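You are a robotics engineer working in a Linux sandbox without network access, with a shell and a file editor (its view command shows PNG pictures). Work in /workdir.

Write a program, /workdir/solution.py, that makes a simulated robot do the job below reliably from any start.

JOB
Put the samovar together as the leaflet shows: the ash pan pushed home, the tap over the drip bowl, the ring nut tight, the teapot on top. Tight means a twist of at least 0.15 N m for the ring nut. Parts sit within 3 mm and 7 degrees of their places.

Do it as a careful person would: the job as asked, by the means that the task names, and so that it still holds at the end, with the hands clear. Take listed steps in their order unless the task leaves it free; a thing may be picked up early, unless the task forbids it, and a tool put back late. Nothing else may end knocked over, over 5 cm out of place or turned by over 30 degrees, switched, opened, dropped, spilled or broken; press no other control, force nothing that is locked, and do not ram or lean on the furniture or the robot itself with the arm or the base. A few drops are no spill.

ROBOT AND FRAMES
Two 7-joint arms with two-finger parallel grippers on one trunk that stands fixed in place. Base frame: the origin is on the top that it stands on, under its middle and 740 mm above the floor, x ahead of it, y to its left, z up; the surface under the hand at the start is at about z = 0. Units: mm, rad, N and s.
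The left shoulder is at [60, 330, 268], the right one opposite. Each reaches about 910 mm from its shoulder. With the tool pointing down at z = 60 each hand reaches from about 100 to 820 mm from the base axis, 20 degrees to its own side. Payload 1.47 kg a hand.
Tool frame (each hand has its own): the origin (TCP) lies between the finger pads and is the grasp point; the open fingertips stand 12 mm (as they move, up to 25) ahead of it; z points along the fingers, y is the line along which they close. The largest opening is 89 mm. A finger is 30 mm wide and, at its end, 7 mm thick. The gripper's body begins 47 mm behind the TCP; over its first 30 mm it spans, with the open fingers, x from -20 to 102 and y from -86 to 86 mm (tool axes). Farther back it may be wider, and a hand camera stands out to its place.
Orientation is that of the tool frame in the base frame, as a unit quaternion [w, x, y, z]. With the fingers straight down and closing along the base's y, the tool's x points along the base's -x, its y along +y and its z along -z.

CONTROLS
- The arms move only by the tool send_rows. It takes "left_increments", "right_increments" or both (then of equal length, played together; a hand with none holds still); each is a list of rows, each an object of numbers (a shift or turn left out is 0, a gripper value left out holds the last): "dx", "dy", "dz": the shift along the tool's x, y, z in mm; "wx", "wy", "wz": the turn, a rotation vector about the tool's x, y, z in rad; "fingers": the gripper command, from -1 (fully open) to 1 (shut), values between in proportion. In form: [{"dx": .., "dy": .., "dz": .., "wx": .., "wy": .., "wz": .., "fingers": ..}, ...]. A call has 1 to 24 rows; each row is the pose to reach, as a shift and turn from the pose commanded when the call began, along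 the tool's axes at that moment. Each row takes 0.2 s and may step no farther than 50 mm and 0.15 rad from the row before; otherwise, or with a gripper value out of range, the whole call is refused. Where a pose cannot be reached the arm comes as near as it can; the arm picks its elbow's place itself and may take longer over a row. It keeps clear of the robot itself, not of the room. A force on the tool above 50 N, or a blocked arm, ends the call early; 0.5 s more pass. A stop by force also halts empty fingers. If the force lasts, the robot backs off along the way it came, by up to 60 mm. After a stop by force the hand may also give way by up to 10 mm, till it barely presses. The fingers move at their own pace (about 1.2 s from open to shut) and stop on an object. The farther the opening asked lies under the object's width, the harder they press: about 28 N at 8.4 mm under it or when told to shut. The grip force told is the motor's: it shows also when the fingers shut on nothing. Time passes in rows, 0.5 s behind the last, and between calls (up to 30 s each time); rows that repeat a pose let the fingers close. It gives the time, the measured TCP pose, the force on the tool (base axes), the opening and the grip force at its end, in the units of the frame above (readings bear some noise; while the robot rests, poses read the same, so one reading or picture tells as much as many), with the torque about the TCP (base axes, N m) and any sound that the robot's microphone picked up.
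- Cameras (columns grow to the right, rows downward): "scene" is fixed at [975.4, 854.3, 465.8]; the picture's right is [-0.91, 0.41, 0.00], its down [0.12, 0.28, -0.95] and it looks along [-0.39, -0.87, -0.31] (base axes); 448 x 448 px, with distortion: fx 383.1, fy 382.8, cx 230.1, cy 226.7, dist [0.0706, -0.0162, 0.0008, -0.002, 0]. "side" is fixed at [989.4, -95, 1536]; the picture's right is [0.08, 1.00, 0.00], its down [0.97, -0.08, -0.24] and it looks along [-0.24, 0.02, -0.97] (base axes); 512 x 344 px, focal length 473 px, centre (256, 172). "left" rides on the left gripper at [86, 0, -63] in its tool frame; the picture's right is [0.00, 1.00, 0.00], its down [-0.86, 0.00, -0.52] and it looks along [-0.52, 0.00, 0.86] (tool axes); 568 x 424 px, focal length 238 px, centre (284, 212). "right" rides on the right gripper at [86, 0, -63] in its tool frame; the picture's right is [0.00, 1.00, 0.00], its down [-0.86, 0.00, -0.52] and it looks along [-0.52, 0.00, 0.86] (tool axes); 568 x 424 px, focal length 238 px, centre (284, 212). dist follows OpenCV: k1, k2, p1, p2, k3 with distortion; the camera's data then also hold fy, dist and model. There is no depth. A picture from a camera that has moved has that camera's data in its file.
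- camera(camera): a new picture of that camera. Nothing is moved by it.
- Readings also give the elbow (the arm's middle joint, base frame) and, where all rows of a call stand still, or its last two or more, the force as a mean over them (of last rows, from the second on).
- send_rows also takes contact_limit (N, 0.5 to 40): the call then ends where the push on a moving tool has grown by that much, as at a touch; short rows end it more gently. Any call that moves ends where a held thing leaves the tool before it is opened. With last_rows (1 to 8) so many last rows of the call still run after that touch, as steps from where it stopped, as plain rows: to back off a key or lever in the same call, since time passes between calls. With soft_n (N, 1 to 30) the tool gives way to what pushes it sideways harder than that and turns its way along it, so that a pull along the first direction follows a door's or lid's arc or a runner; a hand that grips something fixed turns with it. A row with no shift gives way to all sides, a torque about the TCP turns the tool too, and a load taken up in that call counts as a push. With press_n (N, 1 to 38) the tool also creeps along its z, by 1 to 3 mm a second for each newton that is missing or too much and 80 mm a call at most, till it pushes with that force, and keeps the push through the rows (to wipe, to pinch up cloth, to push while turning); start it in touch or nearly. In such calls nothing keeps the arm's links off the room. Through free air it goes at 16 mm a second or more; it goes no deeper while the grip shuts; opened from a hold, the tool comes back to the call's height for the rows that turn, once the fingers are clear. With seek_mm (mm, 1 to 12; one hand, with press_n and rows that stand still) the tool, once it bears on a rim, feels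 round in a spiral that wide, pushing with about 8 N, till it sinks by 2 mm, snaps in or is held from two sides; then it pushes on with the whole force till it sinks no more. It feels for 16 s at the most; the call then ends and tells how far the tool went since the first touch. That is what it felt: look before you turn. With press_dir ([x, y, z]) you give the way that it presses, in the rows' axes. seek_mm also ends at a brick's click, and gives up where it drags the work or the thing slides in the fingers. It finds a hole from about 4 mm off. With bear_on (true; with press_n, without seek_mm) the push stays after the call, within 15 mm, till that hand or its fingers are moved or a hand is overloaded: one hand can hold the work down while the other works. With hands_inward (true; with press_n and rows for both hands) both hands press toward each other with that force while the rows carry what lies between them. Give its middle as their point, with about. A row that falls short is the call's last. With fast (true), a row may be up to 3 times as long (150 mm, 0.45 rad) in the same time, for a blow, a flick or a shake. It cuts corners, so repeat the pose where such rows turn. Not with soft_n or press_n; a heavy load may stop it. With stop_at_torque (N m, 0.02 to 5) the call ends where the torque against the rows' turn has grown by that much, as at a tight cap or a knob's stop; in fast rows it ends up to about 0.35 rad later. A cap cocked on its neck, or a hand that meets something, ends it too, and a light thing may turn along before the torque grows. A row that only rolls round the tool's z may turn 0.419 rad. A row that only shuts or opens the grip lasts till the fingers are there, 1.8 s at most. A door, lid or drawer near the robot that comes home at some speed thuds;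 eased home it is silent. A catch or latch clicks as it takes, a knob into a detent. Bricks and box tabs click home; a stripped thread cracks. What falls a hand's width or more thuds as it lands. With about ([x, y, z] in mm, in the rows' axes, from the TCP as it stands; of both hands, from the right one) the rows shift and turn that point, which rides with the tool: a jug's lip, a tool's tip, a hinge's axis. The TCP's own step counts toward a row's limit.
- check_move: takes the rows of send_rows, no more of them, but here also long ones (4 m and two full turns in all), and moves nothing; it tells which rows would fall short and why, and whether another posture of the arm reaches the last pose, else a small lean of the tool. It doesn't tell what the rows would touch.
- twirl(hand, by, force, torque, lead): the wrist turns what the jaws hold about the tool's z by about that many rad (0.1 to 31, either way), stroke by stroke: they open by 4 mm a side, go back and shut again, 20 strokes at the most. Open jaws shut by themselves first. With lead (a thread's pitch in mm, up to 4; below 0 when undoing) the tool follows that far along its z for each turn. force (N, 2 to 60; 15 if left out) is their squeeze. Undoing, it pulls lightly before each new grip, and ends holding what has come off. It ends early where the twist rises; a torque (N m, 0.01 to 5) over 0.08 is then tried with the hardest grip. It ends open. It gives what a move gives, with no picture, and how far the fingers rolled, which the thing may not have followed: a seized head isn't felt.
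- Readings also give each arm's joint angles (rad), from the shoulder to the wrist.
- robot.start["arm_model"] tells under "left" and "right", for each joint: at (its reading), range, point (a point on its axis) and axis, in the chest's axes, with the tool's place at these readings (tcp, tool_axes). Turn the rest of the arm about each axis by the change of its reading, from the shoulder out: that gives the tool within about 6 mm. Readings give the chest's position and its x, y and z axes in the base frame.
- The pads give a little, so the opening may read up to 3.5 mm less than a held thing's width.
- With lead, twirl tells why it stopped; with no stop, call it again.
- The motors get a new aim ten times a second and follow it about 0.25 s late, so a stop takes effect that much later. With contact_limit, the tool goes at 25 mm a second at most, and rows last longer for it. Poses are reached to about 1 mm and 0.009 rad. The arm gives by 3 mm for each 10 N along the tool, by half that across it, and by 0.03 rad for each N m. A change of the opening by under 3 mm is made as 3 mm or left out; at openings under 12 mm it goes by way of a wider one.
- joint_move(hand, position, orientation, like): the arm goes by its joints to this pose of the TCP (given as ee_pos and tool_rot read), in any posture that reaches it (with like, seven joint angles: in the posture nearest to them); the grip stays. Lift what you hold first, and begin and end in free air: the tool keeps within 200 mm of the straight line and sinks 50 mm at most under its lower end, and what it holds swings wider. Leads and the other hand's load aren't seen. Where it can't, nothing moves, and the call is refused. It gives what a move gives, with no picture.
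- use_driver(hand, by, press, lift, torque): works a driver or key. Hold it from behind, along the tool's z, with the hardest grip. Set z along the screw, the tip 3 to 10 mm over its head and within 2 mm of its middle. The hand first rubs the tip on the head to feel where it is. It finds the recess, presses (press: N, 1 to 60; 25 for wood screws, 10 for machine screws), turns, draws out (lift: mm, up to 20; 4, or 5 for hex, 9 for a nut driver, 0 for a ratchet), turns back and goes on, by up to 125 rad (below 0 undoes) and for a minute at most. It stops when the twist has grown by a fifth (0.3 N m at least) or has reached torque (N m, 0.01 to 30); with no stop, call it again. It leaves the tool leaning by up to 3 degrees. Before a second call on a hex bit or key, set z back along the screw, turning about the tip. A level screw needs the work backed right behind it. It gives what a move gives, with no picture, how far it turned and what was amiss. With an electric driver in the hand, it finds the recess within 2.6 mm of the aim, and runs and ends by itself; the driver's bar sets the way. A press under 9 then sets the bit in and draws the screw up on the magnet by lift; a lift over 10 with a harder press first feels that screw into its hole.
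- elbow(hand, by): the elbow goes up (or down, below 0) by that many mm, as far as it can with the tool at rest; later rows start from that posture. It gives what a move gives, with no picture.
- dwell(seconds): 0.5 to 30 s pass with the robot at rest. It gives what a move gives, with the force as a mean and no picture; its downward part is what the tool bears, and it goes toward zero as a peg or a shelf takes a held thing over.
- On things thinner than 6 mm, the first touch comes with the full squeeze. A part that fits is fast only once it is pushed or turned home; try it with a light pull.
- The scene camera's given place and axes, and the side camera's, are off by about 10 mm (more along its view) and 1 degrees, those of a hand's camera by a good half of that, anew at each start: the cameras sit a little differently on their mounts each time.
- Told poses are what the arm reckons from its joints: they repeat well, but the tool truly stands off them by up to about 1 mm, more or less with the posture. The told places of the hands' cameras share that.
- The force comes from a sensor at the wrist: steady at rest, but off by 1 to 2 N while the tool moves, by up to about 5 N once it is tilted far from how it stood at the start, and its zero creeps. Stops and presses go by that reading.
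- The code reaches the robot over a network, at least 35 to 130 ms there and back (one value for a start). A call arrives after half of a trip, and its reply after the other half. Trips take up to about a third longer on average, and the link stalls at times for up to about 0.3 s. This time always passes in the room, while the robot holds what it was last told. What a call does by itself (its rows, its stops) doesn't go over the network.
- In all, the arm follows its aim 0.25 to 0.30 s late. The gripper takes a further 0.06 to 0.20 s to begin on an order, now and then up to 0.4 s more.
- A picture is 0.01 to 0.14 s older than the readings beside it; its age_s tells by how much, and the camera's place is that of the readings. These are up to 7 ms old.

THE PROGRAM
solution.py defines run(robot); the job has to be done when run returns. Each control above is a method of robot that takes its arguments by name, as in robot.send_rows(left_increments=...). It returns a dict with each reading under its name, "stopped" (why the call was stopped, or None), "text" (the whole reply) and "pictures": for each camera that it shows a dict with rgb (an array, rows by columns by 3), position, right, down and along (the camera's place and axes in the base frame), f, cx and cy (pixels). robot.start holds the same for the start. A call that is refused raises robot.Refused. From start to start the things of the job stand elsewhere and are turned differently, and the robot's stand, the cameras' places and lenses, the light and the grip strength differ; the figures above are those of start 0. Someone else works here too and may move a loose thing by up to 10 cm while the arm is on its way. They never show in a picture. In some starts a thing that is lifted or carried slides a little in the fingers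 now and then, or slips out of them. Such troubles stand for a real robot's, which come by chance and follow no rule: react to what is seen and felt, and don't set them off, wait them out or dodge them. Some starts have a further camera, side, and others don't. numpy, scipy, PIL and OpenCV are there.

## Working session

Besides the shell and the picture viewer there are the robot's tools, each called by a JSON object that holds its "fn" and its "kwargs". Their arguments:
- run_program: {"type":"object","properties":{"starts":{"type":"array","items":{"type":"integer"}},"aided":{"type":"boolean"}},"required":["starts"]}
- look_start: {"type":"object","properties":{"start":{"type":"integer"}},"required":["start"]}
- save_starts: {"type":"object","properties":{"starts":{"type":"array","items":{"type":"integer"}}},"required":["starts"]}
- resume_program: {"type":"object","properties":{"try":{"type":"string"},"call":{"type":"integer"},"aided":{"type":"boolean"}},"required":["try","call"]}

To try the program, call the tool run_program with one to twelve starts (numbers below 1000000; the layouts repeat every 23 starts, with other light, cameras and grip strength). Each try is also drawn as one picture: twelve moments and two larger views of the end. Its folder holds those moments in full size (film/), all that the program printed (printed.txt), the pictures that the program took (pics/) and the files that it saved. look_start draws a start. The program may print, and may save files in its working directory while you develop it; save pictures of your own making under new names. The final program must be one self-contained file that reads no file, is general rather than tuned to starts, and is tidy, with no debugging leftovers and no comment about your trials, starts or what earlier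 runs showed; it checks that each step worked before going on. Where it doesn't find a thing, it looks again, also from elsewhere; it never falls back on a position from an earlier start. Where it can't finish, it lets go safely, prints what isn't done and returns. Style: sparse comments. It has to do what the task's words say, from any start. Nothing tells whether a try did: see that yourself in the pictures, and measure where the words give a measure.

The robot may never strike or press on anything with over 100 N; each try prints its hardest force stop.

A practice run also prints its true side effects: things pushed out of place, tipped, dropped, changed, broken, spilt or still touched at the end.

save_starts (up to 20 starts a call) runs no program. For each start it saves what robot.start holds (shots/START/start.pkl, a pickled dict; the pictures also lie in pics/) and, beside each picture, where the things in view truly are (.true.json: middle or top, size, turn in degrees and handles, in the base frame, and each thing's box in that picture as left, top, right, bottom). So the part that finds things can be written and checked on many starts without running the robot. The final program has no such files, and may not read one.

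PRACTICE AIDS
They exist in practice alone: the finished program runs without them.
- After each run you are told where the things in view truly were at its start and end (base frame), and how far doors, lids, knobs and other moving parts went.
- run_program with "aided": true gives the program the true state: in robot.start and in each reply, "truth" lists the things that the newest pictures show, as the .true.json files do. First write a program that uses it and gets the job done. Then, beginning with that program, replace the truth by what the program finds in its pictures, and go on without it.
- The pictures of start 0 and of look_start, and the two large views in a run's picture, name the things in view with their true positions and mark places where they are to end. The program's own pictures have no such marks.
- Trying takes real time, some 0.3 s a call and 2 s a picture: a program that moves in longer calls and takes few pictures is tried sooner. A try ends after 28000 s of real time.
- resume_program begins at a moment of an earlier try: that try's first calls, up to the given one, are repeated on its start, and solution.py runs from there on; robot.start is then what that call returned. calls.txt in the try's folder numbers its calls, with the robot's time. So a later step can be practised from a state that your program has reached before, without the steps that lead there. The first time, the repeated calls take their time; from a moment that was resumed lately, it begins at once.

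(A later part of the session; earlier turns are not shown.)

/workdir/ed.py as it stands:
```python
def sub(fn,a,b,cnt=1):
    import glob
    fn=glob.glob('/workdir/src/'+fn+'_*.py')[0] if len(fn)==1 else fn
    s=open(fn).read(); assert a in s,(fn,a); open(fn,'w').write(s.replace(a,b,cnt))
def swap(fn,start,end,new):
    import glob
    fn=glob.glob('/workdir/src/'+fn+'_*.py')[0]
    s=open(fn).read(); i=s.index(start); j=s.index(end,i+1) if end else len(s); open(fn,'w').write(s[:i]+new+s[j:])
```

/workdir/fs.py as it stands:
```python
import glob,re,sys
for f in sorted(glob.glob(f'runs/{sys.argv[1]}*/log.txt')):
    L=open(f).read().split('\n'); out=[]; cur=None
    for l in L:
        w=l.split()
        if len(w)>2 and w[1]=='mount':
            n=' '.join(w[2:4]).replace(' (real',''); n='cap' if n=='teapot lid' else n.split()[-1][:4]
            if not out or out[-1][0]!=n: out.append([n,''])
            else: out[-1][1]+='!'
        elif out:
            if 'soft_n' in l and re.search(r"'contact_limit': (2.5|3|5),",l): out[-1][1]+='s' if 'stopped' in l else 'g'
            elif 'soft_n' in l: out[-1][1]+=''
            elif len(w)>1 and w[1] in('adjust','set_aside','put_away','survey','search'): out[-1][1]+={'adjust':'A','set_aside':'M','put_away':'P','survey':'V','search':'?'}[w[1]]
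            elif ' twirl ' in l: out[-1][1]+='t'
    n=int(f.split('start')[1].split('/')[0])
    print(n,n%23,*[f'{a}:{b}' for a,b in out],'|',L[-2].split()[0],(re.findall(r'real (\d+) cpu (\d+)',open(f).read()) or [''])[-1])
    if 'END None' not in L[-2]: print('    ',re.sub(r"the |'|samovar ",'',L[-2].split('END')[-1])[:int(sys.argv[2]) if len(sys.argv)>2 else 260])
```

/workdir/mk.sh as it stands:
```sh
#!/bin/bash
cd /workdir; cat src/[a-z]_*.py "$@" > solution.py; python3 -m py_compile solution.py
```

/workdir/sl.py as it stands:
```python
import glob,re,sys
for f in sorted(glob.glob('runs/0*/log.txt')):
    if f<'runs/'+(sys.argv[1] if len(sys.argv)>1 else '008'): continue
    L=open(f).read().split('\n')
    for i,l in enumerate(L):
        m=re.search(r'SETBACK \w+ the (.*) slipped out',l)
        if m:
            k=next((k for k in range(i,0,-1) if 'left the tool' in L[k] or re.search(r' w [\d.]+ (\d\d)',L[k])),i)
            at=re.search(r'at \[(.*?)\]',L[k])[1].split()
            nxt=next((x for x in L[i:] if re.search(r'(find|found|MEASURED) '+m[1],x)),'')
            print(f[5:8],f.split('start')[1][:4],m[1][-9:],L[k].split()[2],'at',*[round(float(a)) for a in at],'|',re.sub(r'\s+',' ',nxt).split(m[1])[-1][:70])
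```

```bash
cd /workdir; cat src/a_kin.py src/e_find.py
```

```text
"""Assemble the samovar in the leaflet's order.

Parts are found by fitting their outlines to hand-camera pictures, grips and
paths are chosen with a model of the arms and the table, and each part is
lowered by feel and checked before the next one is taken.
"""
from contextlib import contextmanager, suppress
from functools import partial
from itertools import combinations, islice, product

import cv2
import numpy as np
from scipy.optimize import least_squares, linear_sum_assignment
from scipy.sparse.csgraph import dijkstra
from scipy.spatial.distance import cdist
from scipy.spatial.transform import Rotation

HANDS = ('left', 'right')
UP = np.array([0., 0., 1.])
rad = np.radians
norm = np.linalg.norm


# ---------------------------------------------------------------- frames

def frame(p=(0, 0, 0), R=None):
    T = np.eye(4)
    T[:3, 3] = p
    if R is not None:
        T[:3, :3] = R
    return T


def turn(v):
    return Rotation.from_rotvec(v).as_matrix()


def turn_of(R):
    return Rotation.from_matrix(R).as_rotvec()


def about_z(a):
    return turn([0, 0, a])


def about_y(a):
    return turn([0, a, 0])


def inv(T):
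    return frame(-T[:3, :3].T @ T[:3, 3], T[:3, :3].T)


def apply(T, p):
    return np.asarray(p, float) @ T[:3, :3].T + T[:3, 3]


def shifted(T, d):
    T = np.array(T)
    T[..., :3, 3] += d
    return T


def unit(v):
    return v / np.maximum(norm(v, axis=-1, keepdims=True), 1e-9)


def wrap(a):
    return (a + np.pi) % (2 * np.pi) - np.pi


def yaw_of(T):
    return np.arctan2(T[1, 0] - T[0, 1], T[0, 0] + T[1, 1])


def tilt_of(T):
    return np.arccos(np.clip(T[2, 2], -1, 1))


def upright(p, yaw=0.):
    return frame(p, about_z(yaw))


def hand_axes(heading, pitch):
    """Tool axes with the camera toward `heading` and the fingers leaning that way by `pitch`."""
    return about_z(heading) @ about_y(-pitch) @ np.diag([1., -1., -1.])


def between(A, B, t):
    return frame(A[:3, 3] + t * (B[:3, 3] - A[:3, 3]), A[:3, :3] @ turn(t * turn_of(A[:3, :3].T @ B[:3, :3])))


# ---------------------------------------------------------------- arms

# link, place on the upstretched arm (x, z from the shoulder), radius
ARM_BALLS = [(2, 0, 90, 60), (2, 0, 150, 60), (2, 10, 200, 60), (2, 30, 245, 64), (2, 52, 293, 76), (3, 0, 320, 66),
             (4, -25, 390, 60), (4, -25, 460, 60), (4, -25, 530, 60), (4, -25, 590, 64), (4, -25, 636, 72),
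             (5, -101, 620, 58), (5, -101, 675, 54), (5, -101, 722, 48)]


class Arm:
    """Batched kinematics of one arm."""

    def __init__(self, model, chest):
        self.limits = np.array(model['range'])
        self.origin = np.array(model['at'])
        self.axis = unit(np.array(model['axis']) @ chest[:3, :3].T)
        self.point = apply(chest, model['point'])
        u, _, v = np.linalg.svd(np.array(model['tool_axes']).T)
        self.tool = chest @ frame(model['tcp'], u @ v)
        self.cross = np.array([np.cross(np.eye(3), a) for a in self.axis])
        self.shoulder = self.point[0]
        self.sense = np.sign(self.axis[0, 2])
        straight = self.links(np.zeros((1, 7)))[0]
        self.carrier = [link for link, *_ in ARM_BALLS]
        self.radii = np.array([r for *_, r in ARM_BALLS])
        self.spots = np.array([[*apply(inv(straight[link]), self.shoulder + (x, 0, z)), 1]
                               for link, x, z, _ in ARM_BALLS])

    def links(self, q):
        d = q - self.origin
        M = np.zeros(d.shape + (4, 4))
        M[..., :3, :3] = (np.eye(3) + np.sin(d)[..., None, None] * self.cross
                          + (1 - np.cos(d))[..., None, None] * (self.cross @ self.cross))
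        M[..., :3, 3] = self.point - np.einsum('njab,jb->nja', M[..., :3, :3], self.point)
        M[..., 3, 3] = 1
        for j in range(1, 7):
            M[:, j] = M[:, j - 1] @ M[:, j]
        return M

    def pose(self, q):
        return self.links(np.atleast_2d(q))[:, 6] @ self.tool

    def balls(self, q):
        return np.einsum('nkab,kb->nka', self.links(np.atleast_2d(q))[:, self.carrier, :3], self.spots)

    def solve(self, T, seed=None):
        """Elbow-up joint angles for the poses T, and whether each pose is reached."""
        T = np.asarray(T).reshape(-1, 4, 4)
        if seed is None:
            w = T[:, :3, 3] - 247 * T[:, :3, 2] - self.shoulder
            q = np.tile([0., 0.2, 0., 1.6, 0., 1.2, 0.], (len(T), 1))
            q[:, 0] = self.sense * np.arctan2(w[:, 1], w[:, 0])
            D = self.pose(q)[:, :3, :3].transpose(0, 2, 1) @ T[:, :3, :3]
            q[:, 6] = self.sense * np.arctan2(D[:, 1, 0] - D[:, 0, 1], D[:, 0, 0] + D[:, 1, 1])
        else:
            q = np.array(np.broadcast_to(seed, (len(T), 7)), float)
        ease = np.diag([0, 0, 2., 0, .25, 0, 0])
        for _ in range(22):
            M = self.links(q)
            now = M[:, 6] @ self.tool
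            a = np.einsum('njab,jb->nja', M[..., :3, :3], self.axis)
            p = np.einsum('njab,jb->nja', M[..., :3, :3], self.point) + M[..., :3, 3]
            J = np.concatenate([np.cross(a, now[:, None, :3, 3] - p), 200 * a], 2)
            e = np.c_[T[:, :3, 3] - now[:, :3, 3], 200 * turn_of(T[:, :3, :3] @ now[:, :3, :3].transpose(0, 2, 1))]
            miss = norm(e, axis=1)
            H = J @ J.transpose(0, 2, 1) + ease + (.2 + 15 * miss)[:, None, None] * np.eye(7)
            step = np.linalg.solve(H, J @ e[..., None] - (q @ ease)[..., None])[..., 0]
            q += step / np.maximum(1, abs(step).max(1, keepdims=True) / .5)
            q[:, :6] = np.clip(q[:, :6], self.limits[:6, 0] + .05, self.limits[:6, 1] - .05)
            q[:, 3] = np.maximum(q[:, 3], .5)
        q[:, 6] = wrap(q[:, 6])
        return q, (miss < 1) & (abs(q[:, 6]) < self.limits[6, 1] - .08)


# ---------------------------------------------------------------- searching

DIRECTIONS = 8
GRID = 3.5
BYTE = 250


class TopView:
    """A view turned to look straight down, as layers of edge directions and colours; rows run along x."""
    half = 230

    def __init__(self, view):
        self.eye, self.focal = view.eye, view.focal
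        slope = np.arange(-self.half, self.half + 1) / view.focal
        rays = np.stack([*np.meshgrid(slope, slope, indexing='ij'), np.full((len(slope),) * 2, -1)], -1)
        rgb, shown = view.colours(view.eye + 100 * rays), view.shows(view.eye + 100 * rays)
        weight = np.float32(shown * (1 - norm(rays[..., :2], axis=2) / slope[-1]).clip(0, .5))
        tensor, tone = edge_tensor(rgb, shown), tones(rgb)

        def packed(layer, levelled):
            return np.int8(np.round(BYTE * weight * (layer - levelled * blur(layer, 14))))

        self.weight = np.int8(BYTE * weight)
        self.layers = {name: packed(likeness(tone, name), .3) for name in COLOURS}
        for k in range(DIRECTIONS):
            a = np.pi * k / DIRECTIONS
            edge = edginess(contrast(tensor, np.float32([np.cos(a), -np.sin(a)])))
            self.layers[k] = packed(blur(cv2.dilate(edge, np.ones((3, 3))), .7), .8)

    def read(self, layer, point, xs, ys):
        scale = self.focal / max(self.eye[2] - point[2], 1)
        i, j = (((along + point[k] - self.eye[k]) * scale + self.half + .5).astype(int).clip(0, 2 * self.half)
                for k, along in enumerate((xs, ys)))
        return layer[i][:, j]


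def thinned(items, count):
    return np.random.default_rng(0).permutation(len(items))[:count]


def marks(shape, T):
    """Points of the shape seen from above, each with the layer it should show in and its weight."""
    eye = apply(inv(T), apply(T, shape.centre) + 500 * UP)
    p, tangent, weight = shape.outline(eye, max(2, shape.radius / 10))
    tangent = tangent @ T[:3, :3].T
    k = np.round(np.arctan2(tangent[:, 1], tangent[:, 0]) / np.pi * DIRECTIONS).astype(int) % DIRECTIONS
    edges = thinned(p, 60)
    top = np.flatnonzero(shape.facing @ T[2, :3] > .3)
    top = top[~shape.hides(shape.skin[top] + .5 * shape.facing[top], eye)]
    top = top[thinned(top, 20)]
    return ([(apply(T, p[i]), k[i], weight[i] / weight[edges].sum()) for i in edges]
            + [(apply(T, shape.skin[i]), shape.material[i], .4 / len(top)) for i in top])


def scan(shape, stances, tops, area):
    """Slide each stance over the area (x from, x to, y from, y to); yields the poses that stand out, best first."""
    xs, ys = np.arange(*area[:2], GRID), np.arange(*area[2:], GRID)
    best, which = np.zeros((len(xs), len(ys))), np.zeros((len(xs), len(ys)), int)
    for n, T in enumerate(stances):
        score, seen, spots = 0 * best, 0 * best + .4 * BYTE, marks(shape, T)
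        for top in tops:
            near = tuple(slice(*np.searchsorted(along, top.eye[k] + np.array([-1, 1]) * (top.eye[2] + shape.radius)))
                         for k, along in enumerate((xs, ys)))
            x, y = xs[near[0]], ys[near[1]]
            score[near] += sum(np.float32(w) * top.read(top.layers[key], p, x, y) for p, key, w in spots)
            seen[near] += np.mean([top.read(top.weight, p, x, y) for p, *_ in spots[::8]], 0)
        which[score / seen > best] = n
        best = np.maximum(best, score / seen)
    while best.max() > 0:
        i, j = np.unravel_index(best.argmax(), best.shape)
        yield best[i, j], shifted(stances[which[i, j]], [xs[i], ys[j], 0])
        best[np.hypot(xs[:, None] - xs[i], ys - ys[j]) < 8 + shape.radius / 4] = 0


def resting(shape, R, floor):
    """The shape turned by R, with its middle over the origin and its lowest point on the floor."""
    return frame([*-(R @ shape.centre)[:2], floor - (shape.skin @ R[2]).min()], R)


def stances(part, fallen=False):
    """Ways in which a part may stand on the board or lean over its edge; or else lie."""
    yaws = [about_z(a) for a in np.arange(0, 2 * np.pi / part.turns, np.pi / 12)]
    if fallen:
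        rolls = yaws[::3]
        ways = [about_z(a) @ about_y(np.pi / 2) @ R for a in np.arange(16) * np.pi / 8 for R in rolls]
        return [resting(part.shape, R, 12) for R in ways + [about_y(np.pi) @ R for R in yaws]]
    leans = [turn(ring_points(.45, 0, k * np.pi / 2)) for k in range(4 * (part.turns == ROUND))]
    return [resting(part.shape, R, 12) for R in yaws] + [resting(part.shape, R, 0) for R in leans]


def variants(part, T, board):
    """The ways a part may stand on, beside or over the board's edge, or turned round, with its top where T has it."""
    if tilt_of(T) > FALLEN:
        return [T @ upright((0, 0, 0), k * np.pi / 4) for k in range(1, 8 // part.turns)]
    shape, middle = part.shape, apply(inv(board.pose) @ T, part.shape.centre)[:2]
    outside = abs(middle) - board.shape.bounds[1, :2]
    k = outside.argmax()
    hinge, top = np.cross(UP, board.pose[:3, k] * np.sign(middle[k])), [*shape.centre[:2], shape.bounds[1, 2]]
    inner, outer = outside[k] < -.6 * shape.radius, outside[k] > .8 * shape.radius
    ways = [(0, 12)] if inner else [(0, 0)] if outer else [(0, 12), (0, 0), (.25, 0), (.55, 0)]
    ways = [resting(shape, turn(lean * hinge) @ about_z(yaw_of(T)), floor) for lean, floor in ways]
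    ways = [shifted(W, (apply(T, top) - apply(W, top)) * [1, 1, 0]) for W in ways]
    return ways + [W @ upright((0, 0, 0), np.pi) for W in ways if part.turns == 1]


def overlaps(part, T, other):
    """Whether the part at T would be in, over or under the other thing."""
    p = apply(inv(other.pose) @ T, part.balls[:, :3])
    eyes = apply(inv(other.pose), apply(T, part.shape.centre) + [2000 * UP, -2000 * UP])
    return np.mean(other.shape.hides(p, eyes[0]) | other.shape.hides(p, eyes[1])) > .3


def nearest_views(views, p, count):
    seeing = [view for view in views if view.shows(p + 15 * np.r_[np.eye(3), -np.eye(3)]).all()]
    return sorted(seeing, key=lambda view: norm((view.eye - p) * [1, 1, .5]))[:count]


def colour_match(shape, T, views):
    found = [0]
    for view in views:
        eye = apply(inv(T), view.eye)
        k = np.flatnonzero((unit(eye - shape.skin) * shape.facing).sum(1) > .4)
        k = k[thinned(k, 150)]
        k = k[~shape.hides(shape.skin[k] + .5 * shape.facing[k], eye) & view.shows(apply(T, shape.skin[k]))]
        tone = tones(view.colours(apply(T, shape.skin[k]))) if len(k) else []
        found += [likeness(t, material) for t, material in zip(tone, shape.material[k])]
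    return np.mean(found)


def shared_out(parts, found):
    """For each part one of its (rating, pose) pairs, such that no place is given twice and the sum is greatest."""
    places, offers = [], {}
    for i, part in enumerate(parts):
        for rating, T in sorted(found[i], key=lambda offer: offer[0]):
            p = apply(T, part.shape.centre)
            j = next((j for j, place in enumerate(places) if norm(place - p) < 28), len(places))
            places += [p] * (j == len(places))
            offers[i, j] = rating, T
    table = np.zeros((len(parts), len(parts) + len(places)))
    for key, (rating, _) in offers.items():
        table[key] = rating
    return [offers.get(key, (0, None)) for key in zip(*linear_sum_assignment(table, maximize=True))]


def matched_points(views):
    """Spots that two views show alike, placed where their sight lines cross."""
    found = [np.zeros((0, 3))]
    for (a, rays_a, looks_a), (b, rays_b, looks_b) in combinations([(v.eye, *v.features()) for v in views], 2):
        if 90 < norm(a - b) < 500 and min(len(rays_a), len(rays_b)) > 5:
            pairs = cv2.BFMatcher(crossCheck=True).match(looks_a, looks_b)
            r, s = rays_a[[m.queryIdx for m in pairs]], rays_b[[m.trainIdx for m in pairs]]
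            n = np.cross(r, s)
            reach = (np.cross(b - a, s) * n).sum(1) / ((n * n).sum(1) + 1e-9)
            found.append((a + reach[:, None] * r)[(abs(unit(n) @ (b - a)) < 3) & (norm(n, axis=1) > .2) & (reach > 0)])
    return np.concatenate(found)


def sloping_sheets(points):
    """The points and the upward normal of each sloping plane over the table, the fullest first."""
    points = points[(abs(points - [450, 0, 155]) < [450, 800, 125]).all(1)]
    points = points[np.unique(points // 8, axis=0, return_index=True)[1]]
    while len(points) > 15:
        a, b, c = points[np.random.default_rng(0).integers(len(points), size=(3, 6000))]
        on = [(abs((points - p) @ n) < 4) & (norm(points - p, axis=1) < 330) & (.35 < abs(n[2]) < .85)
              for p, n in zip(a, unit(np.cross(b - a, c - a)))]
        on = max(on, key=np.sum)
        if on.sum() < 10:
            return
        n = np.linalg.svd(points[on] - points[on].mean(0), full_matrices=False)[2][2]
        yield points[on], n * np.sign(n[2])
        points = points[~on]


def leaflet_poses(shape, points, normal):
    """Poses, standing or on its back, that put the leaflet's face into the plane of the points."""
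    standing = normal[2] < .6
    R = about_z(np.arctan2(normal[1], normal[0]) + (0 if standing else np.pi))
    R = R @ about_y(np.arccos(normal[2]) * (1 if standing else -1) - rad(60))
    lateral, slope = R[:, 1], np.cross(normal, R[:, 1])
    middle = points.mean(0) + lateral * np.mean(np.percentile((points - points.mean(0)) @ lateral, [2, 98]))
    T = frame(middle - R @ [20, 0, 132], R)
    T = shifted(T, slope / slope[2] * ((0 if standing else 6) - apply(T, shape.skin)[:, 2].min() + 5))
    return [shifted(T, d * lateral) for d in range(-90, 91, 18)]
```

```bash
cd /workdir; python3 -c "
from ed import *
sub('i','part.shape.radius < 75 + 25 * (part.turns > 1)','part.shape.radius < 75')
"; ./mk.sh devtail.py; echo $((5014%23)); df -h /workdir | tail -1; du -sh runs
```

```text
0
/dev/vda        252G  4.4G   77G   6% /
2.8G	runs
```

{"fn": "run_program", "kwargs": {"starts": [5032,5033,5028,5015,5034,5036,5017,5024], "aided": true}}

```text
start 5032: the program ran to its end; ended at 1083 s after 580 calls; force stops 0; side effects: none; picture: runs/017_start5032/film.png
truly, at the start (base frame, mm): samovar base middle [697.0, -205.0, 140.0], turned -1.0 degrees; ash pan middle [595.0, 36.0, 29.0], turned 90.0 degrees; drip bowl middle [731.0, 254.0, 28.0], turned -130.0 degrees; sealing ring middle [421.0, -117.0, 16.0], turned 11.0 degrees; samovar tank middle [513.0, -340.0, 71.0], turned 90.0 degrees; tap key middle [640.0, -374.0, 38.0], turned 94.0 degrees; tank lid middle [490.0, 230.0, 27.0], turned 90.0 degrees; samovar crown middle [525.0, -551.0, 32.0], turned 133.0 degrees; small teapot middle [489.0, 20.0, 45.0], turned 93.0 degrees; tea infuser middle [676.0, -10.0, 35.0], turned -92.0 degrees; teapot lid middle [707.0, 164.0,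 34.0], turned 9.0 degrees; ring nut middle [741.0, -370.0, 21.0], turned 38.0 degrees; turkish delight box middle [286.0, 160.0, 11.0], turned -174.0 degrees; samovar leaflet middle [263.0, -353.0, 133.0], turned 90.0 degrees; dried mint box middle [280.0, 260.0, 9.0], turned 175.0 degrees; fruit leather pack middle [155.0, 180.0, 9.0], turned 172.0 degrees
truly, at the end (base frame, mm): samovar base middle [612.0, -154.0, 140.0], turned 57.0 degrees; ash pan middle [587.0, -114.0, 37.0], turned 57.0 degrees; drip bowl middle [664.0, -187.0, 36.0], turned -146.0 degrees; sealing ring middle [576.0, -130.0, 96.0], turned 16.0 degrees; samovar tank middle [596.0, -143.0, 159.0], turned 57.0 degrees; tap key middle [661.0, -186.0, 149.0], turned 57.0 degrees; tank lid middle [577.0, -129.0, 227.0], turned 58.0 degrees; samovar crown middle [577.0, -130.0, 272.0], turned -169.0 degrees; small teapot middle [579.0, -130.0, 317.0], turned 56.0 degrees; tea infuser middle [578.0, -131.0, 337.0], turned -96.0 degrees; teapot lid middle [579.0, -131.0, 375.0], turned 65.0 degrees; ring nut middle [576.0, -130.0, 243.0], turned 64.0 degrees

start 5033: the program ran to its end; ended at 885 s after 460 calls; force stops 0; side effects: none; picture: runs/017_start5033/film.png
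truly, at the start (base frame, mm): samovar base middle [488.0, -167.0, 140.0], turned -98.0 degrees; ash pan middle [545.0, -13.0, 29.0], turned 90.0 degrees; drip bowl middle [684.0, -40.0, 28.0], turned -42.0 degrees; sealing ring middle [692.0, -193.0, 16.0], turned 96.0 degrees; samovar tank middle [463.0, -390.0, 71.0], turned 90.0 degrees; tap key middle [683.0, -128.0, 38.0], turned -14.0 degrees; tank lid middle [408.0, 244.0, 25.0], turned -178.0 degrees; samovar crown middle [527.0, -629.0, 26.0], turned 145.0 degrees; small teapot middle [430.0, 11.0, 45.0], turned 90.0 degrees; tea infuser middle [580.0, 105.0, 35.0], turned 90.0 degrees; teapot lid middle [542.0, 221.0, 34.0], turned -125.0 degrees; ring nut middle [663.0, -300.0, 21.0], turned -83.0 degrees; samovar leaflet middle [246.0, -425.0, 133.0], turned 89.0 degrees; turkish delight box middle [236.0, 110.0, 11.0], turned -174.0 degrees; dried mint box middle [230.0, 210.0, 9.0], turned 175.0 degrees; samovar board middle [530.0, -175.0, 14.0], turned 90.0 degrees
truly, at the end (base frame, mm): samovar base middle [488.0, -166.0, 140.0], turned -98.0 degrees; ash pan middle [528.0, -192.0, 37.0], turned -98.0 degrees; drip bowl middle [426.0, -158.0, 36.0], turned -67.0 degrees; sealing ring middle [529.0, -172.0, 96.0], turned 129.0 degrees; samovar tank middle [507.0, -168.0, 159.0], turned -102.0 degrees; tap key middle [432.0, -153.0, 149.0], turned 82.0 degrees; tank lid middle [531.0, -172.0, 227.0], turned 79.0 degrees; samovar crown middle [531.0, -173.0, 272.0], turned -105.0 degrees; small teapot middle [531.0, -175.0, 317.0], turned -99.0 degrees; tea infuser middle [530.0, -175.0, 337.0], turned 67.0 degrees; teapot lid middle [531.0, -176.0, 375.0], turned -149.0 degrees; ring nut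 middle [530.0, -173.0, 243.0], turned -67.0 degrees; samovar leaflet middle [246.0, -425.0, 133.0], turned 89.0 degrees
truly, parts that move: big cooker oven dial turns from 0 (shut) to 260 (open) degrees: 0 at the start, 0 to 0 on the way, 0 at the end

start 5028: the program ran to its end; ended at 908 s after 466 calls; force stops 0; side effects: none; picture: runs/017_start5028/film.png
truly, at the start (base frame, mm): samovar base middle [503.0, -83.0, 140.0], turned -82.0 degrees; ash pan middle [584.0, 79.0, 29.0], turned 12.0 degrees; drip bowl middle [707.0, 101.0, 24.0], turned 31.0 degrees; sealing ring middle [670.0, -239.0, 16.0], turned 161.0 degrees; samovar tank middle [463.0, -290.0, 71.0], turned 90.0 degrees; tap key middle [652.0, -322.0, 38.0], turned 149.0 degrees; tank lid middle [403.0, 273.0, 27.0], turned -11.0 degrees; samovar crown middle [530.0, -526.0, 26.0], turned 74.0 degrees; small teapot middle [414.0, 124.0, 45.0], turned 178.0 degrees; tea infuser middle [580.0, 205.0, 35.0], turned 90.0 degrees; teapot lid middle [643.0, 283.0, 34.0], turned -143.0 degrees; ring nut middle [690.0, -453.0, 21.0], turned 104.0 degrees; samovar leaflet middle [234.0, -317.0, 133.0], turned 90.0 degrees; turkish delight box middle [236.0, 210.0, 11.0], turned -174.0 degrees; dried mint box middle [230.0, 310.0, 9.0], turned 175.0 degrees; fruit leather pack middle [105.0, 230.0, 9.0], turned 172.0 degrees
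truly, at the end (base frame, mm): samovar base middle [503.0, -83.0, 140.0], turned -82.0 degrees; ash pan middle [549.0, -96.0, 37.0], turned -82.0 degrees; drip bowl middle [442.0, -91.0, 36.0], turned 20.0 degrees; sealing ring middle [545.0, -77.0, 96.0], turned 152.0 degrees; samovar tank middle [523.0, -80.0, 159.0], turned -83.0 degrees; tap key middle [446.0, -89.0, 149.0], turned -83.0 degrees; tank lid middle [546.0, -77.0, 227.0], turned -84.0 degrees; samovar crown middle [546.0, -77.0, 272.0], turned -172.0 degrees; small teapot middle [546.0, -77.0, 317.0], turned -82.0 degrees; tea infuser middle [546.0, -76.0, 337.0], turned 67.0 degrees; teapot lid middle [545.0, -76.0, 375.0], turned -106.0 degrees; ring nut middle [545.0, -77.0, 243.0], turned 148.0 degrees
truly, parts that move: big cooker oven dial turns from 0 (shut) to 260 (open) degrees: 0 at the start, 0 to 0 on the way, 0 at the end

start 5015: the program ran to its end; ended at 879 s after 481 calls; force stops 0; side effects: none; picture: runs/017_start5015/film.png
truly, at the start (base frame, mm): samovar base middle [592.0, -125.0, 140.0], turned 90.0 degrees; ash pan middle [727.0, 178.0, 29.0], turned -56.0 degrees; drip bowl middle [757.0, -174.0, 24.0], turned -94.0 degrees; sealing ring middle [690.0, -260.0, 16.0], turned 90.0 degrees; samovar tank middle [513.0, -340.0, 71.0], turned 90.0 degrees; tap key middle [662.0, -328.0, 38.0], turned 8.0 degrees; tank lid middle [453.0, 240.0, 27.0], turned -147.0 degrees; samovar crown middle [488.0, -528.0, 32.0], turned 24.0 degrees; small teapot middle [429.0, -27.0, 45.0], turned -93.0 degrees; tea infuser middle [580.0, 34.0, 35.0], turned 3.0 degrees; teapot lid middle [661.0, 1.0, 34.0], turned -17.0 degrees; ring nut middle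 [663.0, -490.0, 21.0], turned -52.0 degrees; samovar leaflet middle [259.0, -346.0, 133.0], turned 85.0 degrees; turkish delight box middle [286.0, 160.0, 11.0], turned -174.0 degrees; dried mint box middle [280.0, 260.0, 9.0], turned 175.0 degrees; fruit leather pack middle [155.0, 180.0, 9.0], turned 172.0 degrees
truly, at the end (base frame, mm): samovar base middle [592.0, -125.0, 140.0], turned 90.0 degrees; ash pan middle [551.0, -106.0, 37.0], turned 90.0 degrees; drip bowl middle [654.0, -125.0, 36.0], turned -5.0 degrees; sealing ring middle [551.0, -125.0, 96.0], turned 75.0 degrees; samovar tank middle [572.0, -125.0, 159.0], turned 89.0 degrees; tap key middle [650.0, -127.0, 149.0], turned 85.0 degrees; tank lid middle [551.0, -125.0, 227.0], turned -91.0 degrees; samovar crown middle [550.0, -125.0, 272.0], turned 84.0 degrees; small teapot middle [551.0, -123.0, 317.0], turned 90.0 degrees; tea infuser middle [551.0, -124.0, 337.0], turned -13.0 degrees; teapot lid middle [552.0, -123.0, 375.0], turned 12.0 degrees; ring nut middle [550.0, -125.0, 243.0], turned -10.0 degrees

start 5034: the program ran to its end; ended at 915 s after 479 calls; force stops 0; side effects: none; picture: runs/017_start5034/film.png
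truly, at the start (base frame, mm): samovar base middle [479.0, -60.0, 140.0], turned 89.0 degrees; ash pan middle [545.0, 86.0, 29.0], turned 90.0 degrees; drip bowl middle [672.0, 44.0, 28.0], turned -23.0 degrees; sealing ring middle [701.0, -179.0, 14.0], turned -116.0 degrees; samovar tank middle [494.0, -284.0, 71.0], turned 92.0 degrees; tap key middle [701.0, -109.0, 26.0], turned -146.0 degrees; tank lid middle [440.0, 280.0, 27.0], turned 90.0 degrees; samovar crown middle [521.0, -495.0, 32.0], turned -1.0 degrees; small teapot middle [446.0, 123.0, 45.0], turned 92.0 degrees; tea infuser middle [687.0, 170.0, 35.0], turned -87.0 degrees; teapot lid middle [610.0, 338.0, 34.0], turned -93.0 degrees; ring nut middle [699.0, -466.0, 20.0], turned 70.0 degrees; turkish delight box middle [236.0, 210.0, 11.0], turned -174.0 degrees; dried mint box middle [230.0, 310.0, 9.0], turned 175.0 degrees; samovar leaflet middle [231.0, -317.0, 133.0], turned 93.0 degrees; samovar board middle [530.0, -75.0, 14.0], turned 90.0 degrees
truly, at the end (base frame, mm): samovar base middle [479.0, -60.0, 140.0], turned 89.0 degrees; ash pan middle [437.0, -39.0, 37.0], turned 89.0 degrees; drip bowl middle [541.0, -61.0, 36.0], turned -114.0 degrees; sealing ring middle [437.0, -59.0, 96.0], turned -109.0 degrees; samovar tank middle [460.0, -59.0, 159.0], turned 89.0 degrees; tap key middle [538.0, -60.0, 149.0], turned -90.0 degrees; tank lid middle [438.0, -59.0, 227.0], turned 90.0 degrees; samovar crown middle [437.0, -59.0, 272.0], turned 44.0 degrees; small teapot middle [437.0, -57.0, 317.0], turned 89.0 degrees; tea infuser middle [437.0, -57.0, 337.0], turned -118.0 degrees; teapot lid middle [438.0, -58.0, 375.0], turned -169.0 degrees; ring nut middle [437.0,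 -59.0, 243.0], turned 83.0 degrees
truly, parts that move: big cooker oven dial turns from 0 (shut) to 260 (open) degrees: 0 at the start, 0 to 0 on the way, 0 at the end

start 5036: the program ran to its end; ended at 909 s after 474 calls; force stops 0; side effects: none; picture: runs/017_start5036/film.png
truly, at the start (base frame, mm): samovar base middle [598.0, -121.0, 140.0], turned 91.0 degrees; ash pan middle [623.0, 28.0, 29.0], turned 137.0 degrees; drip bowl middle [636.0, 248.0, 28.0], turned 13.0 degrees; sealing ring middle [721.0, -239.0, 16.0], turned -9.0 degrees; samovar tank middle [520.0, -337.0, 71.0], turned 91.0 degrees; tap key middle [749.0, -338.0, 38.0], turned 123.0 degrees; tank lid middle [455.0, 237.0, 27.0], turned 76.0 degrees; samovar crown middle [580.0, -591.0, 20.0], turned 3.0 degrees; small teapot middle [445.0, 54.0, 45.0], turned 29.0 degrees; tea infuser middle [605.0, 150.0, 35.0], turned -179.0 degrees; teapot lid middle [762.0, 137.0, 28.0], turned -143.0 degrees; ring nut middle [681.0, -508.0, 21.0], turned 78.0 degrees; turkish delight box middle [286.0, 160.0, 11.0], turned -174.0 degrees; samovar leaflet middle [256.0, -383.0, 133.0], turned 100.0 degrees; dried mint box middle [280.0, 260.0, 9.0], turned 175.0 degrees; samovar board middle [586.0, -121.0, 14.0], turned 91.0 degrees
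truly, at the end (base frame, mm): samovar base middle [598.0, -121.0, 140.0], turned 91.0 degrees; ash pan middle [556.0, -102.0, 37.0], turned 91.0 degrees; drip bowl middle [660.0, -120.0, 36.0], turned 45.0 degrees; sealing ring middle [555.0, -122.0, 96.0], turned 5.0 degrees; samovar tank middle [578.0, -122.0, 159.0], turned 91.0 degrees; tap key middle [656.0, -120.0, 149.0], turned 91.0 degrees; tank lid middle [557.0, -121.0, 227.0], turned 92.0 degrees; samovar crown middle [557.0, -121.0, 272.0], turned 93.0 degrees; small teapot middle [557.0, -120.0, 317.0], turned 90.0 degrees; tea infuser middle [557.0, -121.0, 337.0], turned 151.0 degrees; teapot lid middle [557.0, -121.0, 375.0], turned 168.0 degrees; ring nut middle [556.0, -121.0, 243.0], turned 123.0 degrees; samovar leaflet middle [256.0, -383.0, 133.0], turned 100.0 degrees

start 5017: the program ran to its end; ended at 820 s after 422 calls; force stops 0; side effects: none; picture: runs/017_start5017/film.png
truly, at the start (base frame, mm): samovar base middle [594.0, -135.0, 140.0], turned 90.0 degrees; ash pan middle [605.0, 6.0, 29.0], turned 104.0 degrees; drip bowl middle [738.0, 43.0, 28.0], turned 66.0 degrees; sealing ring middle [671.0, -268.0, 16.0], turned 11.0 degrees; samovar tank middle [514.0, -350.0, 71.0], turned 90.0 degrees; tap key middle [726.0, -115.0, 38.0], turned -66.0 degrees; tank lid middle [489.0, 268.0, 27.0], turned 69.0 degrees; samovar crown middle [535.0, -603.0, 20.0], turned -71.0 degrees; small teapot middle [482.0, 51.0, 45.0], turned 90.0 degrees; tea infuser middle [653.0, 202.0, 35.0], turned 6.0 degrees; teapot lid middle [761.0, 208.0, 28.0], turned 161.0 degrees; ring nut middle [741.0, -421.0, 21.0], turned 66.0 degrees; samovar leaflet middle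 [255.0, -368.0, 133.0], turned 95.0 degrees; turkish delight box middle [286.0, 160.0, 11.0], turned -174.0 degrees; dried mint box middle [280.0, 260.0, 9.0], turned 175.0 degrees
truly, at the end (base frame, mm): samovar base middle [595.0, -135.0, 140.0], turned 90.0 degrees; ash pan middle [554.0, -116.0, 37.0], turned 90.0 degrees; drip bowl middle [657.0, -134.0, 36.0], turned 172.0 degrees; sealing ring middle [552.0, -136.0, 96.0], turned 13.0 degrees; samovar tank middle [574.0, -134.0, 159.0], turned 92.0 degrees; tap key middle [652.0, -131.0, 149.0], turned -92.0 degrees; tank lid middle [552.0, -134.0, 227.0], turned 93.0 degrees; samovar crown middle [552.0, -135.0, 272.0], turned 19.0 degrees; small teapot middle [553.0, -132.0, 317.0], turned 90.0 degrees; tea infuser middle [553.0, -133.0, 337.0], turned 51.0 degrees; teapot lid middle [554.0, -133.0, 375.0], turned 119.0 degrees; ring nut middle [552.0, -135.0, 243.0], turned 109.0 degrees; samovar leaflet middle [255.0, -368.0, 133.0], turned 95.0 degrees

start 5024: the program ran to its end; ended at 854 s after 435 calls; force stops 0; side effects: none; picture: runs/017_start5024/film.png
truly, at the start (base frame, mm): samovar base middle [543.0, -175.0, 140.0], turned 90.0 degrees; ash pan middle [558.0, -33.0, 29.0], turned -180.0 degrees; drip bowl middle [677.0, -6.0, 28.0], turned -124.0 degrees; sealing ring middle [701.0, -172.0, 14.0], turned -57.0 degrees; samovar tank middle [463.0, -390.0, 71.0], turned 90.0 degrees; tap key middle [621.0, -585.0, 38.0], turned -6.0 degrees; tank lid middle [385.0, 222.0, 25.0], turned -157.0 degrees; samovar crown middle [523.0, -639.0, 20.0], turned -114.0 degrees; small teapot middle [414.0, -7.0, 45.0], turned -179.0 degrees; tea infuser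 middle [671.0, 106.0, 35.0], turned 134.0 degrees; teapot lid middle [554.0, 123.0, 34.0], turned 153.0 degrees; ring nut middle [682.0, -413.0, 21.0], turned 43.0 degrees; turkish delight box middle [236.0, 110.0, 11.0], turned -174.0 degrees; samovar leaflet middle [260.0, -435.0, 133.0], turned 90.0 degrees; dried mint box middle [230.0, 210.0, 9.0], turned 175.0 degrees; samovar board middle [530.0, -175.0, 14.0], turned 90.0 degrees
truly, at the end (base frame, mm): samovar base middle [542.0, -175.0, 140.0], turned 89.0 degrees; ash pan middle [500.0, -155.0, 37.0], turned 89.0 degrees; drip bowl middle [605.0, -175.0, 36.0], turned 116.0 degrees; sealing ring middle [500.0, -176.0, 96.0], turned -61.0 degrees; samovar tank middle [522.0, -175.0, 159.0], turned 90.0 degrees; tap key middle [600.0, -175.0, 149.0], turned 93.0 degrees; tank lid middle [500.0, -174.0, 227.0], turned -91.0 degrees; samovar crown middle [500.0, -175.0, 272.0], turned -9.0 degrees; small teapot middle [501.0, -174.0, 317.0], turned 90.0 degrees; tea infuser middle [501.0, -175.0, 337.0], turned 133.0 degrees; teapot lid middle [501.0, -176.0, 375.0], turned 123.0 degrees; ring nut middle [500.0, -175.0, 243.0], turned 87.0 degrees; samovar leaflet middle [260.0, -435.0, 133.0], turned 90.0 degrees
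truly, parts that move: big cooker oven dial turns from 0 (shut) to 260 (open) degrees: 0 at the start, 0 to 0 on the way, 0 at the end
```

```bash
cd /workdir; python3 fs.py 017 400; for d in runs/017_*; do echo $d; cat $d/printed.txt | head -5; grep -h "MEASURED" $d/log.txt | sed -E 's/ +/ /g' | cut -c1-150 | grep -E "False"; done; python3 sl.py 017
```

```text
5015 1 pan:MMg bowl:g ring:g tank: key:g lid:g nut:gtt crow:g teap:!Pg infu:g cap:g | 879s#481 ('3732', '199')
      [376:teapot cannot be put with this grip]
5017 3 pan:g bowl:!?s ring:g tank: key:g lid:g nut:gtt crow:g teap:g infu:g cap:g | 820s#422 ('3412', '185')
      [78:drip bowl is not where it was]
5024 10 pan:Mg bowl:s ring:g tank: key:g lid:g nut:gtt crow:g teap:g infu:g cap:s | 854s#435 ('3570', '194')
5028 14 pan:Mg bowl:s ring:g tank: key:gA! lid:g nut:gtt crow:g teap:!!?g infu:g cap:g | 908s#466 ('3558', '220')
      [237:no grip for tap key, 355:teapot has moved, 359:teapot is not where it was]
5032 18 pan:MMg bowl:Ms ring:g tank: key:g lid:g nut:gtt crow:g teap:!P!P!P!Pg infu:g cap:g | 1083s#580 ('4325', '245')
      [408:teapot has shifted in fingers, 429:teapot cannot be put with this grip, 450:teapot cannot be put with this grip, 478:teapot has shifted in fingers]
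5033 19 pan:Mg bowl:ssss ring:g tank:A key:g lid:g nut:gtt crow:g teap:g infu:g cap:g | 885s#460 ('3686', '209')
5034 20 pan:Mg bowl:s ring:g tank: key:?Vg lid:!g nut:gtt crow:g teap:g infu:g cap:g | 915s#479 ('3693', '234')
      [199:tap key is not in its place, 275:fingers met something at tank lid]
5036 22 pan:g bowl:sss ring:g tank: key:g lid:g nut:!?gtt crow:g teap:gAgAg infu:g cap:g | 908s#474 ('3693', '190')
      [263:ring nut is not where it was]
runs/017_start5015
runs/017_start5017
runs/017_start5024
runs/017_start5028
450s#237 MEASURED tap key False [-0.1 -1.6 -2.7] ang 1.0 true [-0.7 0.5 0. ] 1 err [ 0.1 -1.9 -2.6] tilt 0.2/1 yaw -0.9
runs/017_start5032
runs/017_start5033
391s#206 MEASURED samovar tank False [ 0.5 -2.9 -0.3] ang 0.2 true [-1. 0.2 0. ] 0 err [-0.2 0.8 -0.2] tilt 0.1/0 yaw 0.0
runs/017_start5034
runs/017_start5036
737s#374 MEASURED teapot False [-1.1 -1.8 0.1] ang 0.4 true [-0. -1. -0.5] 0 err [ 0.2 -0.6 0.2] tilt 0.1/0 yaw 0.2
767s#391 MEASURED teapot False [ 2.3 1.2 -0.3] ang 0.2 true [ 2. 2. -0.5] 0 err [ 0.7 -1.9 -0.2] tilt 0.0/0 yaw -0.6
```

View /workdir/runs/017_start5032/film.png

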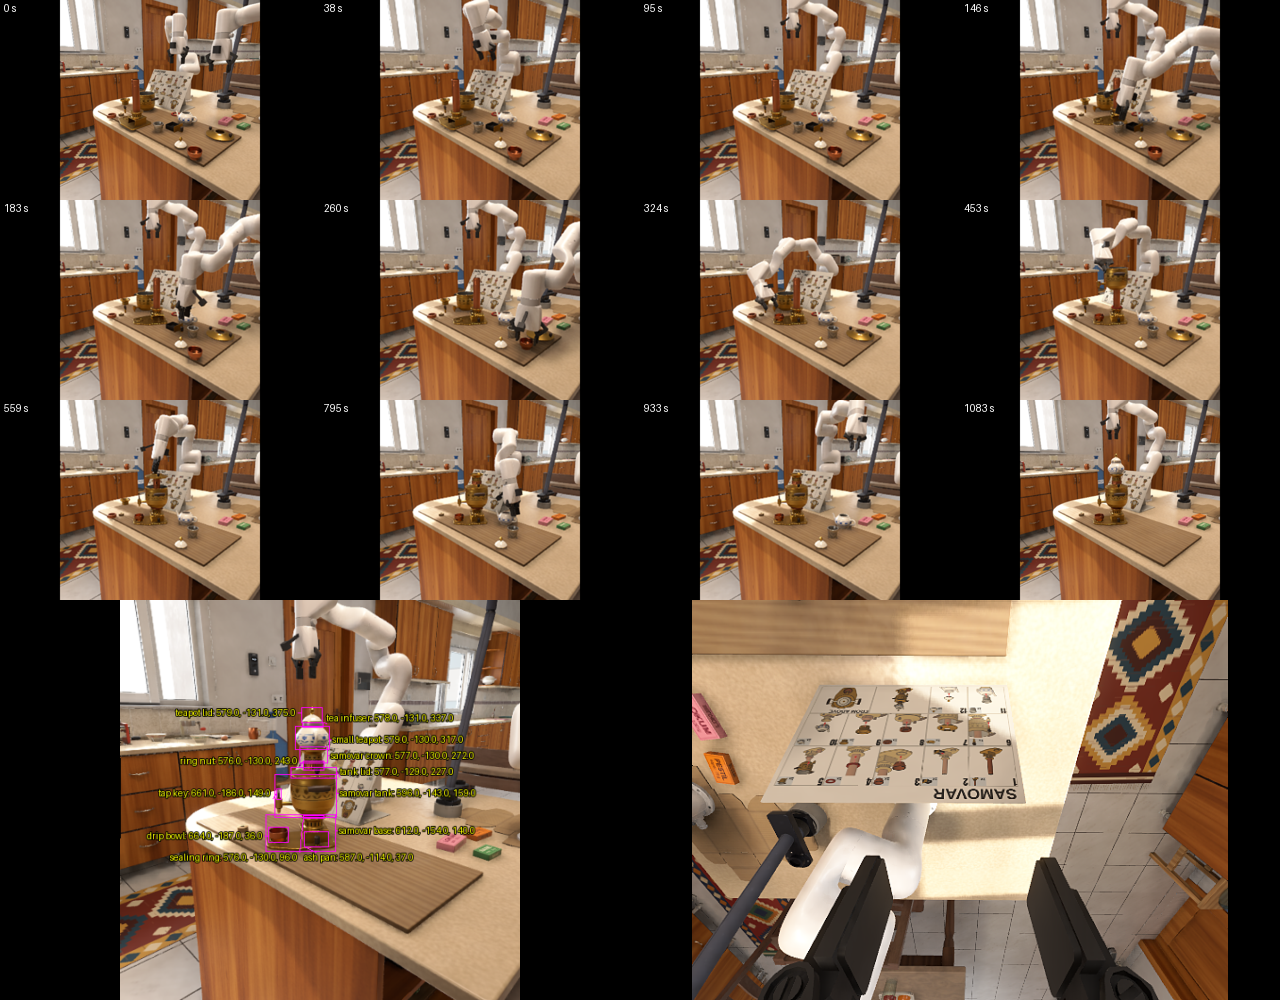

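```bash
cd /workdir; for d in runs/017_*; do echo $d; grep -h " REL " $d/log.txt | sed -E 's/^[^ ]* REL //; s/ +/ /g; s/\[ /[/; s/ \]/]/; s/samovar //; s/ tilt / t/; s/ yaw / y/' | tr '\n' ';' ; echo; done
```

```text
runs/017_start5015
ash pan [1.2 2.3 8.] y0.0 t0;drip bowl [104.2 0. 8.] y-95.0 t0;sealing ring [1.2 0. 80.] y-15.0 t0;tank [-0.8 0.4 88.] y-1.0 t0;tap key [99.7 -2. 111.] y-5.0 t1;tank lid [1.2 0. 200.] y-181.0 t0;ring nut [0.2 0. 222.] y-100.0 t0;crown [0.2 0. 240.] y-6.0 t0;teapot [1.2 2. 272.] y0.0 t0;infuser [1.2 1. 302.] y-103.0 t0;teapot lid [2.2 2. 341.5] y-78.0 t0;
runs/017_start5017
ash pan [1.2 2.3 8.] y0.0 t0;drip bowl [104.2 1. 8.] y82.0 t0;sealing ring [-0.8 -1. 80.] y-77.0 t0;tank [-1.8 0.2 88.] y2.0 t0;tap key [98.7 4. 111.] y-182.0 t1;tank lid [-0.8 1. 200.] y3.0 t0;ring nut [-0.8 0. 222.] y19.0 t0;crown [-0.8 0. 240.] y-71.0 t0;teapot [0.2 3. 272.] y0.0 t0;infuser [0.2 2. 302.] y-39.0 t0;teapot lid [1.2 2. 341.5] y29.0 t0;
runs/017_start5024
ash pan [-0.1 2.6 8.] y0.0 t0;drip bowl [105.2 1.1 8.] y27.0 t0;sealing ring [0.2 -1.7 80.] y-150.0 t0;tank [-0.8 -0.8 88.] y1.0 t0;tap key [99.7 1. 111.] y4.0 t1;tank lid [0.2 0.3 200.] y-180.0 t0;ring nut [0.2 -0.7 222.] y-2.0 t0;crown [0.2 -0.7 240.] y-98.0 t0;teapot [1.2 0.3 272.] y1.0 t0;infuser [1.2 -0.7 302.] y44.0 t0;teapot lid [1.2 -1.7 341.5] y34.0 t0;
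runs/017_start5028
ash pan [-1.5 2.6 8.] y0.0 t0;drip bowl [103.7 -0.6 8.] y102.0 t0;sealing ring [-0.2 -0.1 80.] y234.0 t0;tank [-1. 0.2 88.] y-1.0 t0;tap key [99.9 -2.1 111.] y-1.0 t1;tank lid [-1.2 0. 200.] y-2.0 t0;ring nut [-0.2 -0.1 222.] y230.0 t0;crown [-1.2 0. 240.] y-90.0 t0;teapot [-1.2 0. 272.] y0.0 t0;infuser [-1.4 -0.9 302.] y149.0 t0;teapot lid [-0.4 -1.1 341.5] y-24.0 t0;
runs/017_start5032
ash pan [-0.6 3.2 8.] y0.0 t0;drip bowl [103.8 0.6 8.] y-203.0 t0;sealing ring [-1.1 0.5 80.] y-41.0 t0;tank [-0.2 0.5 88.] y0.0 t0;tap key [100.3 -0.4 111.] y0.0 t1;tank lid [-0.8 1.9 200.] y1.0 t0;ring nut [-1.1 0.5 222.] y7.0 t0;crown [-0.2 1.1 240.] y-226.0 t0;teapot [1.5 2.2 272.] y-1.0 t0;infuser [1.2 0.8 302.] y-153.0 t0;teapot lid [2. 1.3 341.5] y8.0 t0;
runs/017_start5033
ash pan [-1. 3.5 8.] y0.0 t0;drip bowl [104.7 0.7 8.] y31.0 t0;sealing ring [0.8 0.2 80.] y227.0 t0;tank [0.2 0.9 88.] y-4.0 t0;tap key [99.9 -5. 111.] y180.0 t1;tank lid [-1.2 -0. 200.] y177.0 t0;ring nut [-0.4 1.1 222.] y31.0 t0;crown [-1.4 0.9 240.] y-7.0 t0;teapot [-1.6 2.9 272.] y-1.0 t0;infuser [-0.6 3.1 302.] y165.0 t0;teapot lid [-1.8 3.9 341.5] y-51.0 t0;
runs/017_start5034
ash pan [-0.2 3.6 8.] y0.0 t0;drip bowl [104.2 0.1 8.] y-203.0 t0;sealing ring [0.2 0.3 80.] y-198.0 t0;tank [0.2 0.7 88.] y0.0 t0;tap key [100.7 1. 111.] y-179.0 t1;tank lid [1.2 0.3 200.] y1.0 t0;ring nut [0.2 0.3 222.] y-6.0 t0;crown [0.2 0.3 240.] y-45.0 t0;teapot [0.2 2.3 272.] y0.0 t0;infuser [0.2 2.3 302.] y-207.0 t0;teapot lid [1.2 1.3 341.5] y-258.0 t0;
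runs/017_start5036
ash pan [0.5 3. 8.] y0.0 t0;drip bowl [104.2 -0.1 8.] y-46.0 t0;sealing ring [-0.8 -0.2 80.] y-86.0 t0;tank [-0.8 -0.7 88.] y0.0 t0;tap key [99.8 -0. 111.] y0.0 t1;tank lid [1.2 0.7 200.] y1.0 t0;ring nut [0.2 0.7 222.] y32.0 t0;crown [1.2 0.7 240.] y2.0 t0;teapot [1.2 1.7 272.] y-1.0 t0;infuser [1.2 0.7 302.] y60.0 t0;teapot lid [1.2 0.7 341.5] y77.0 t0;
```

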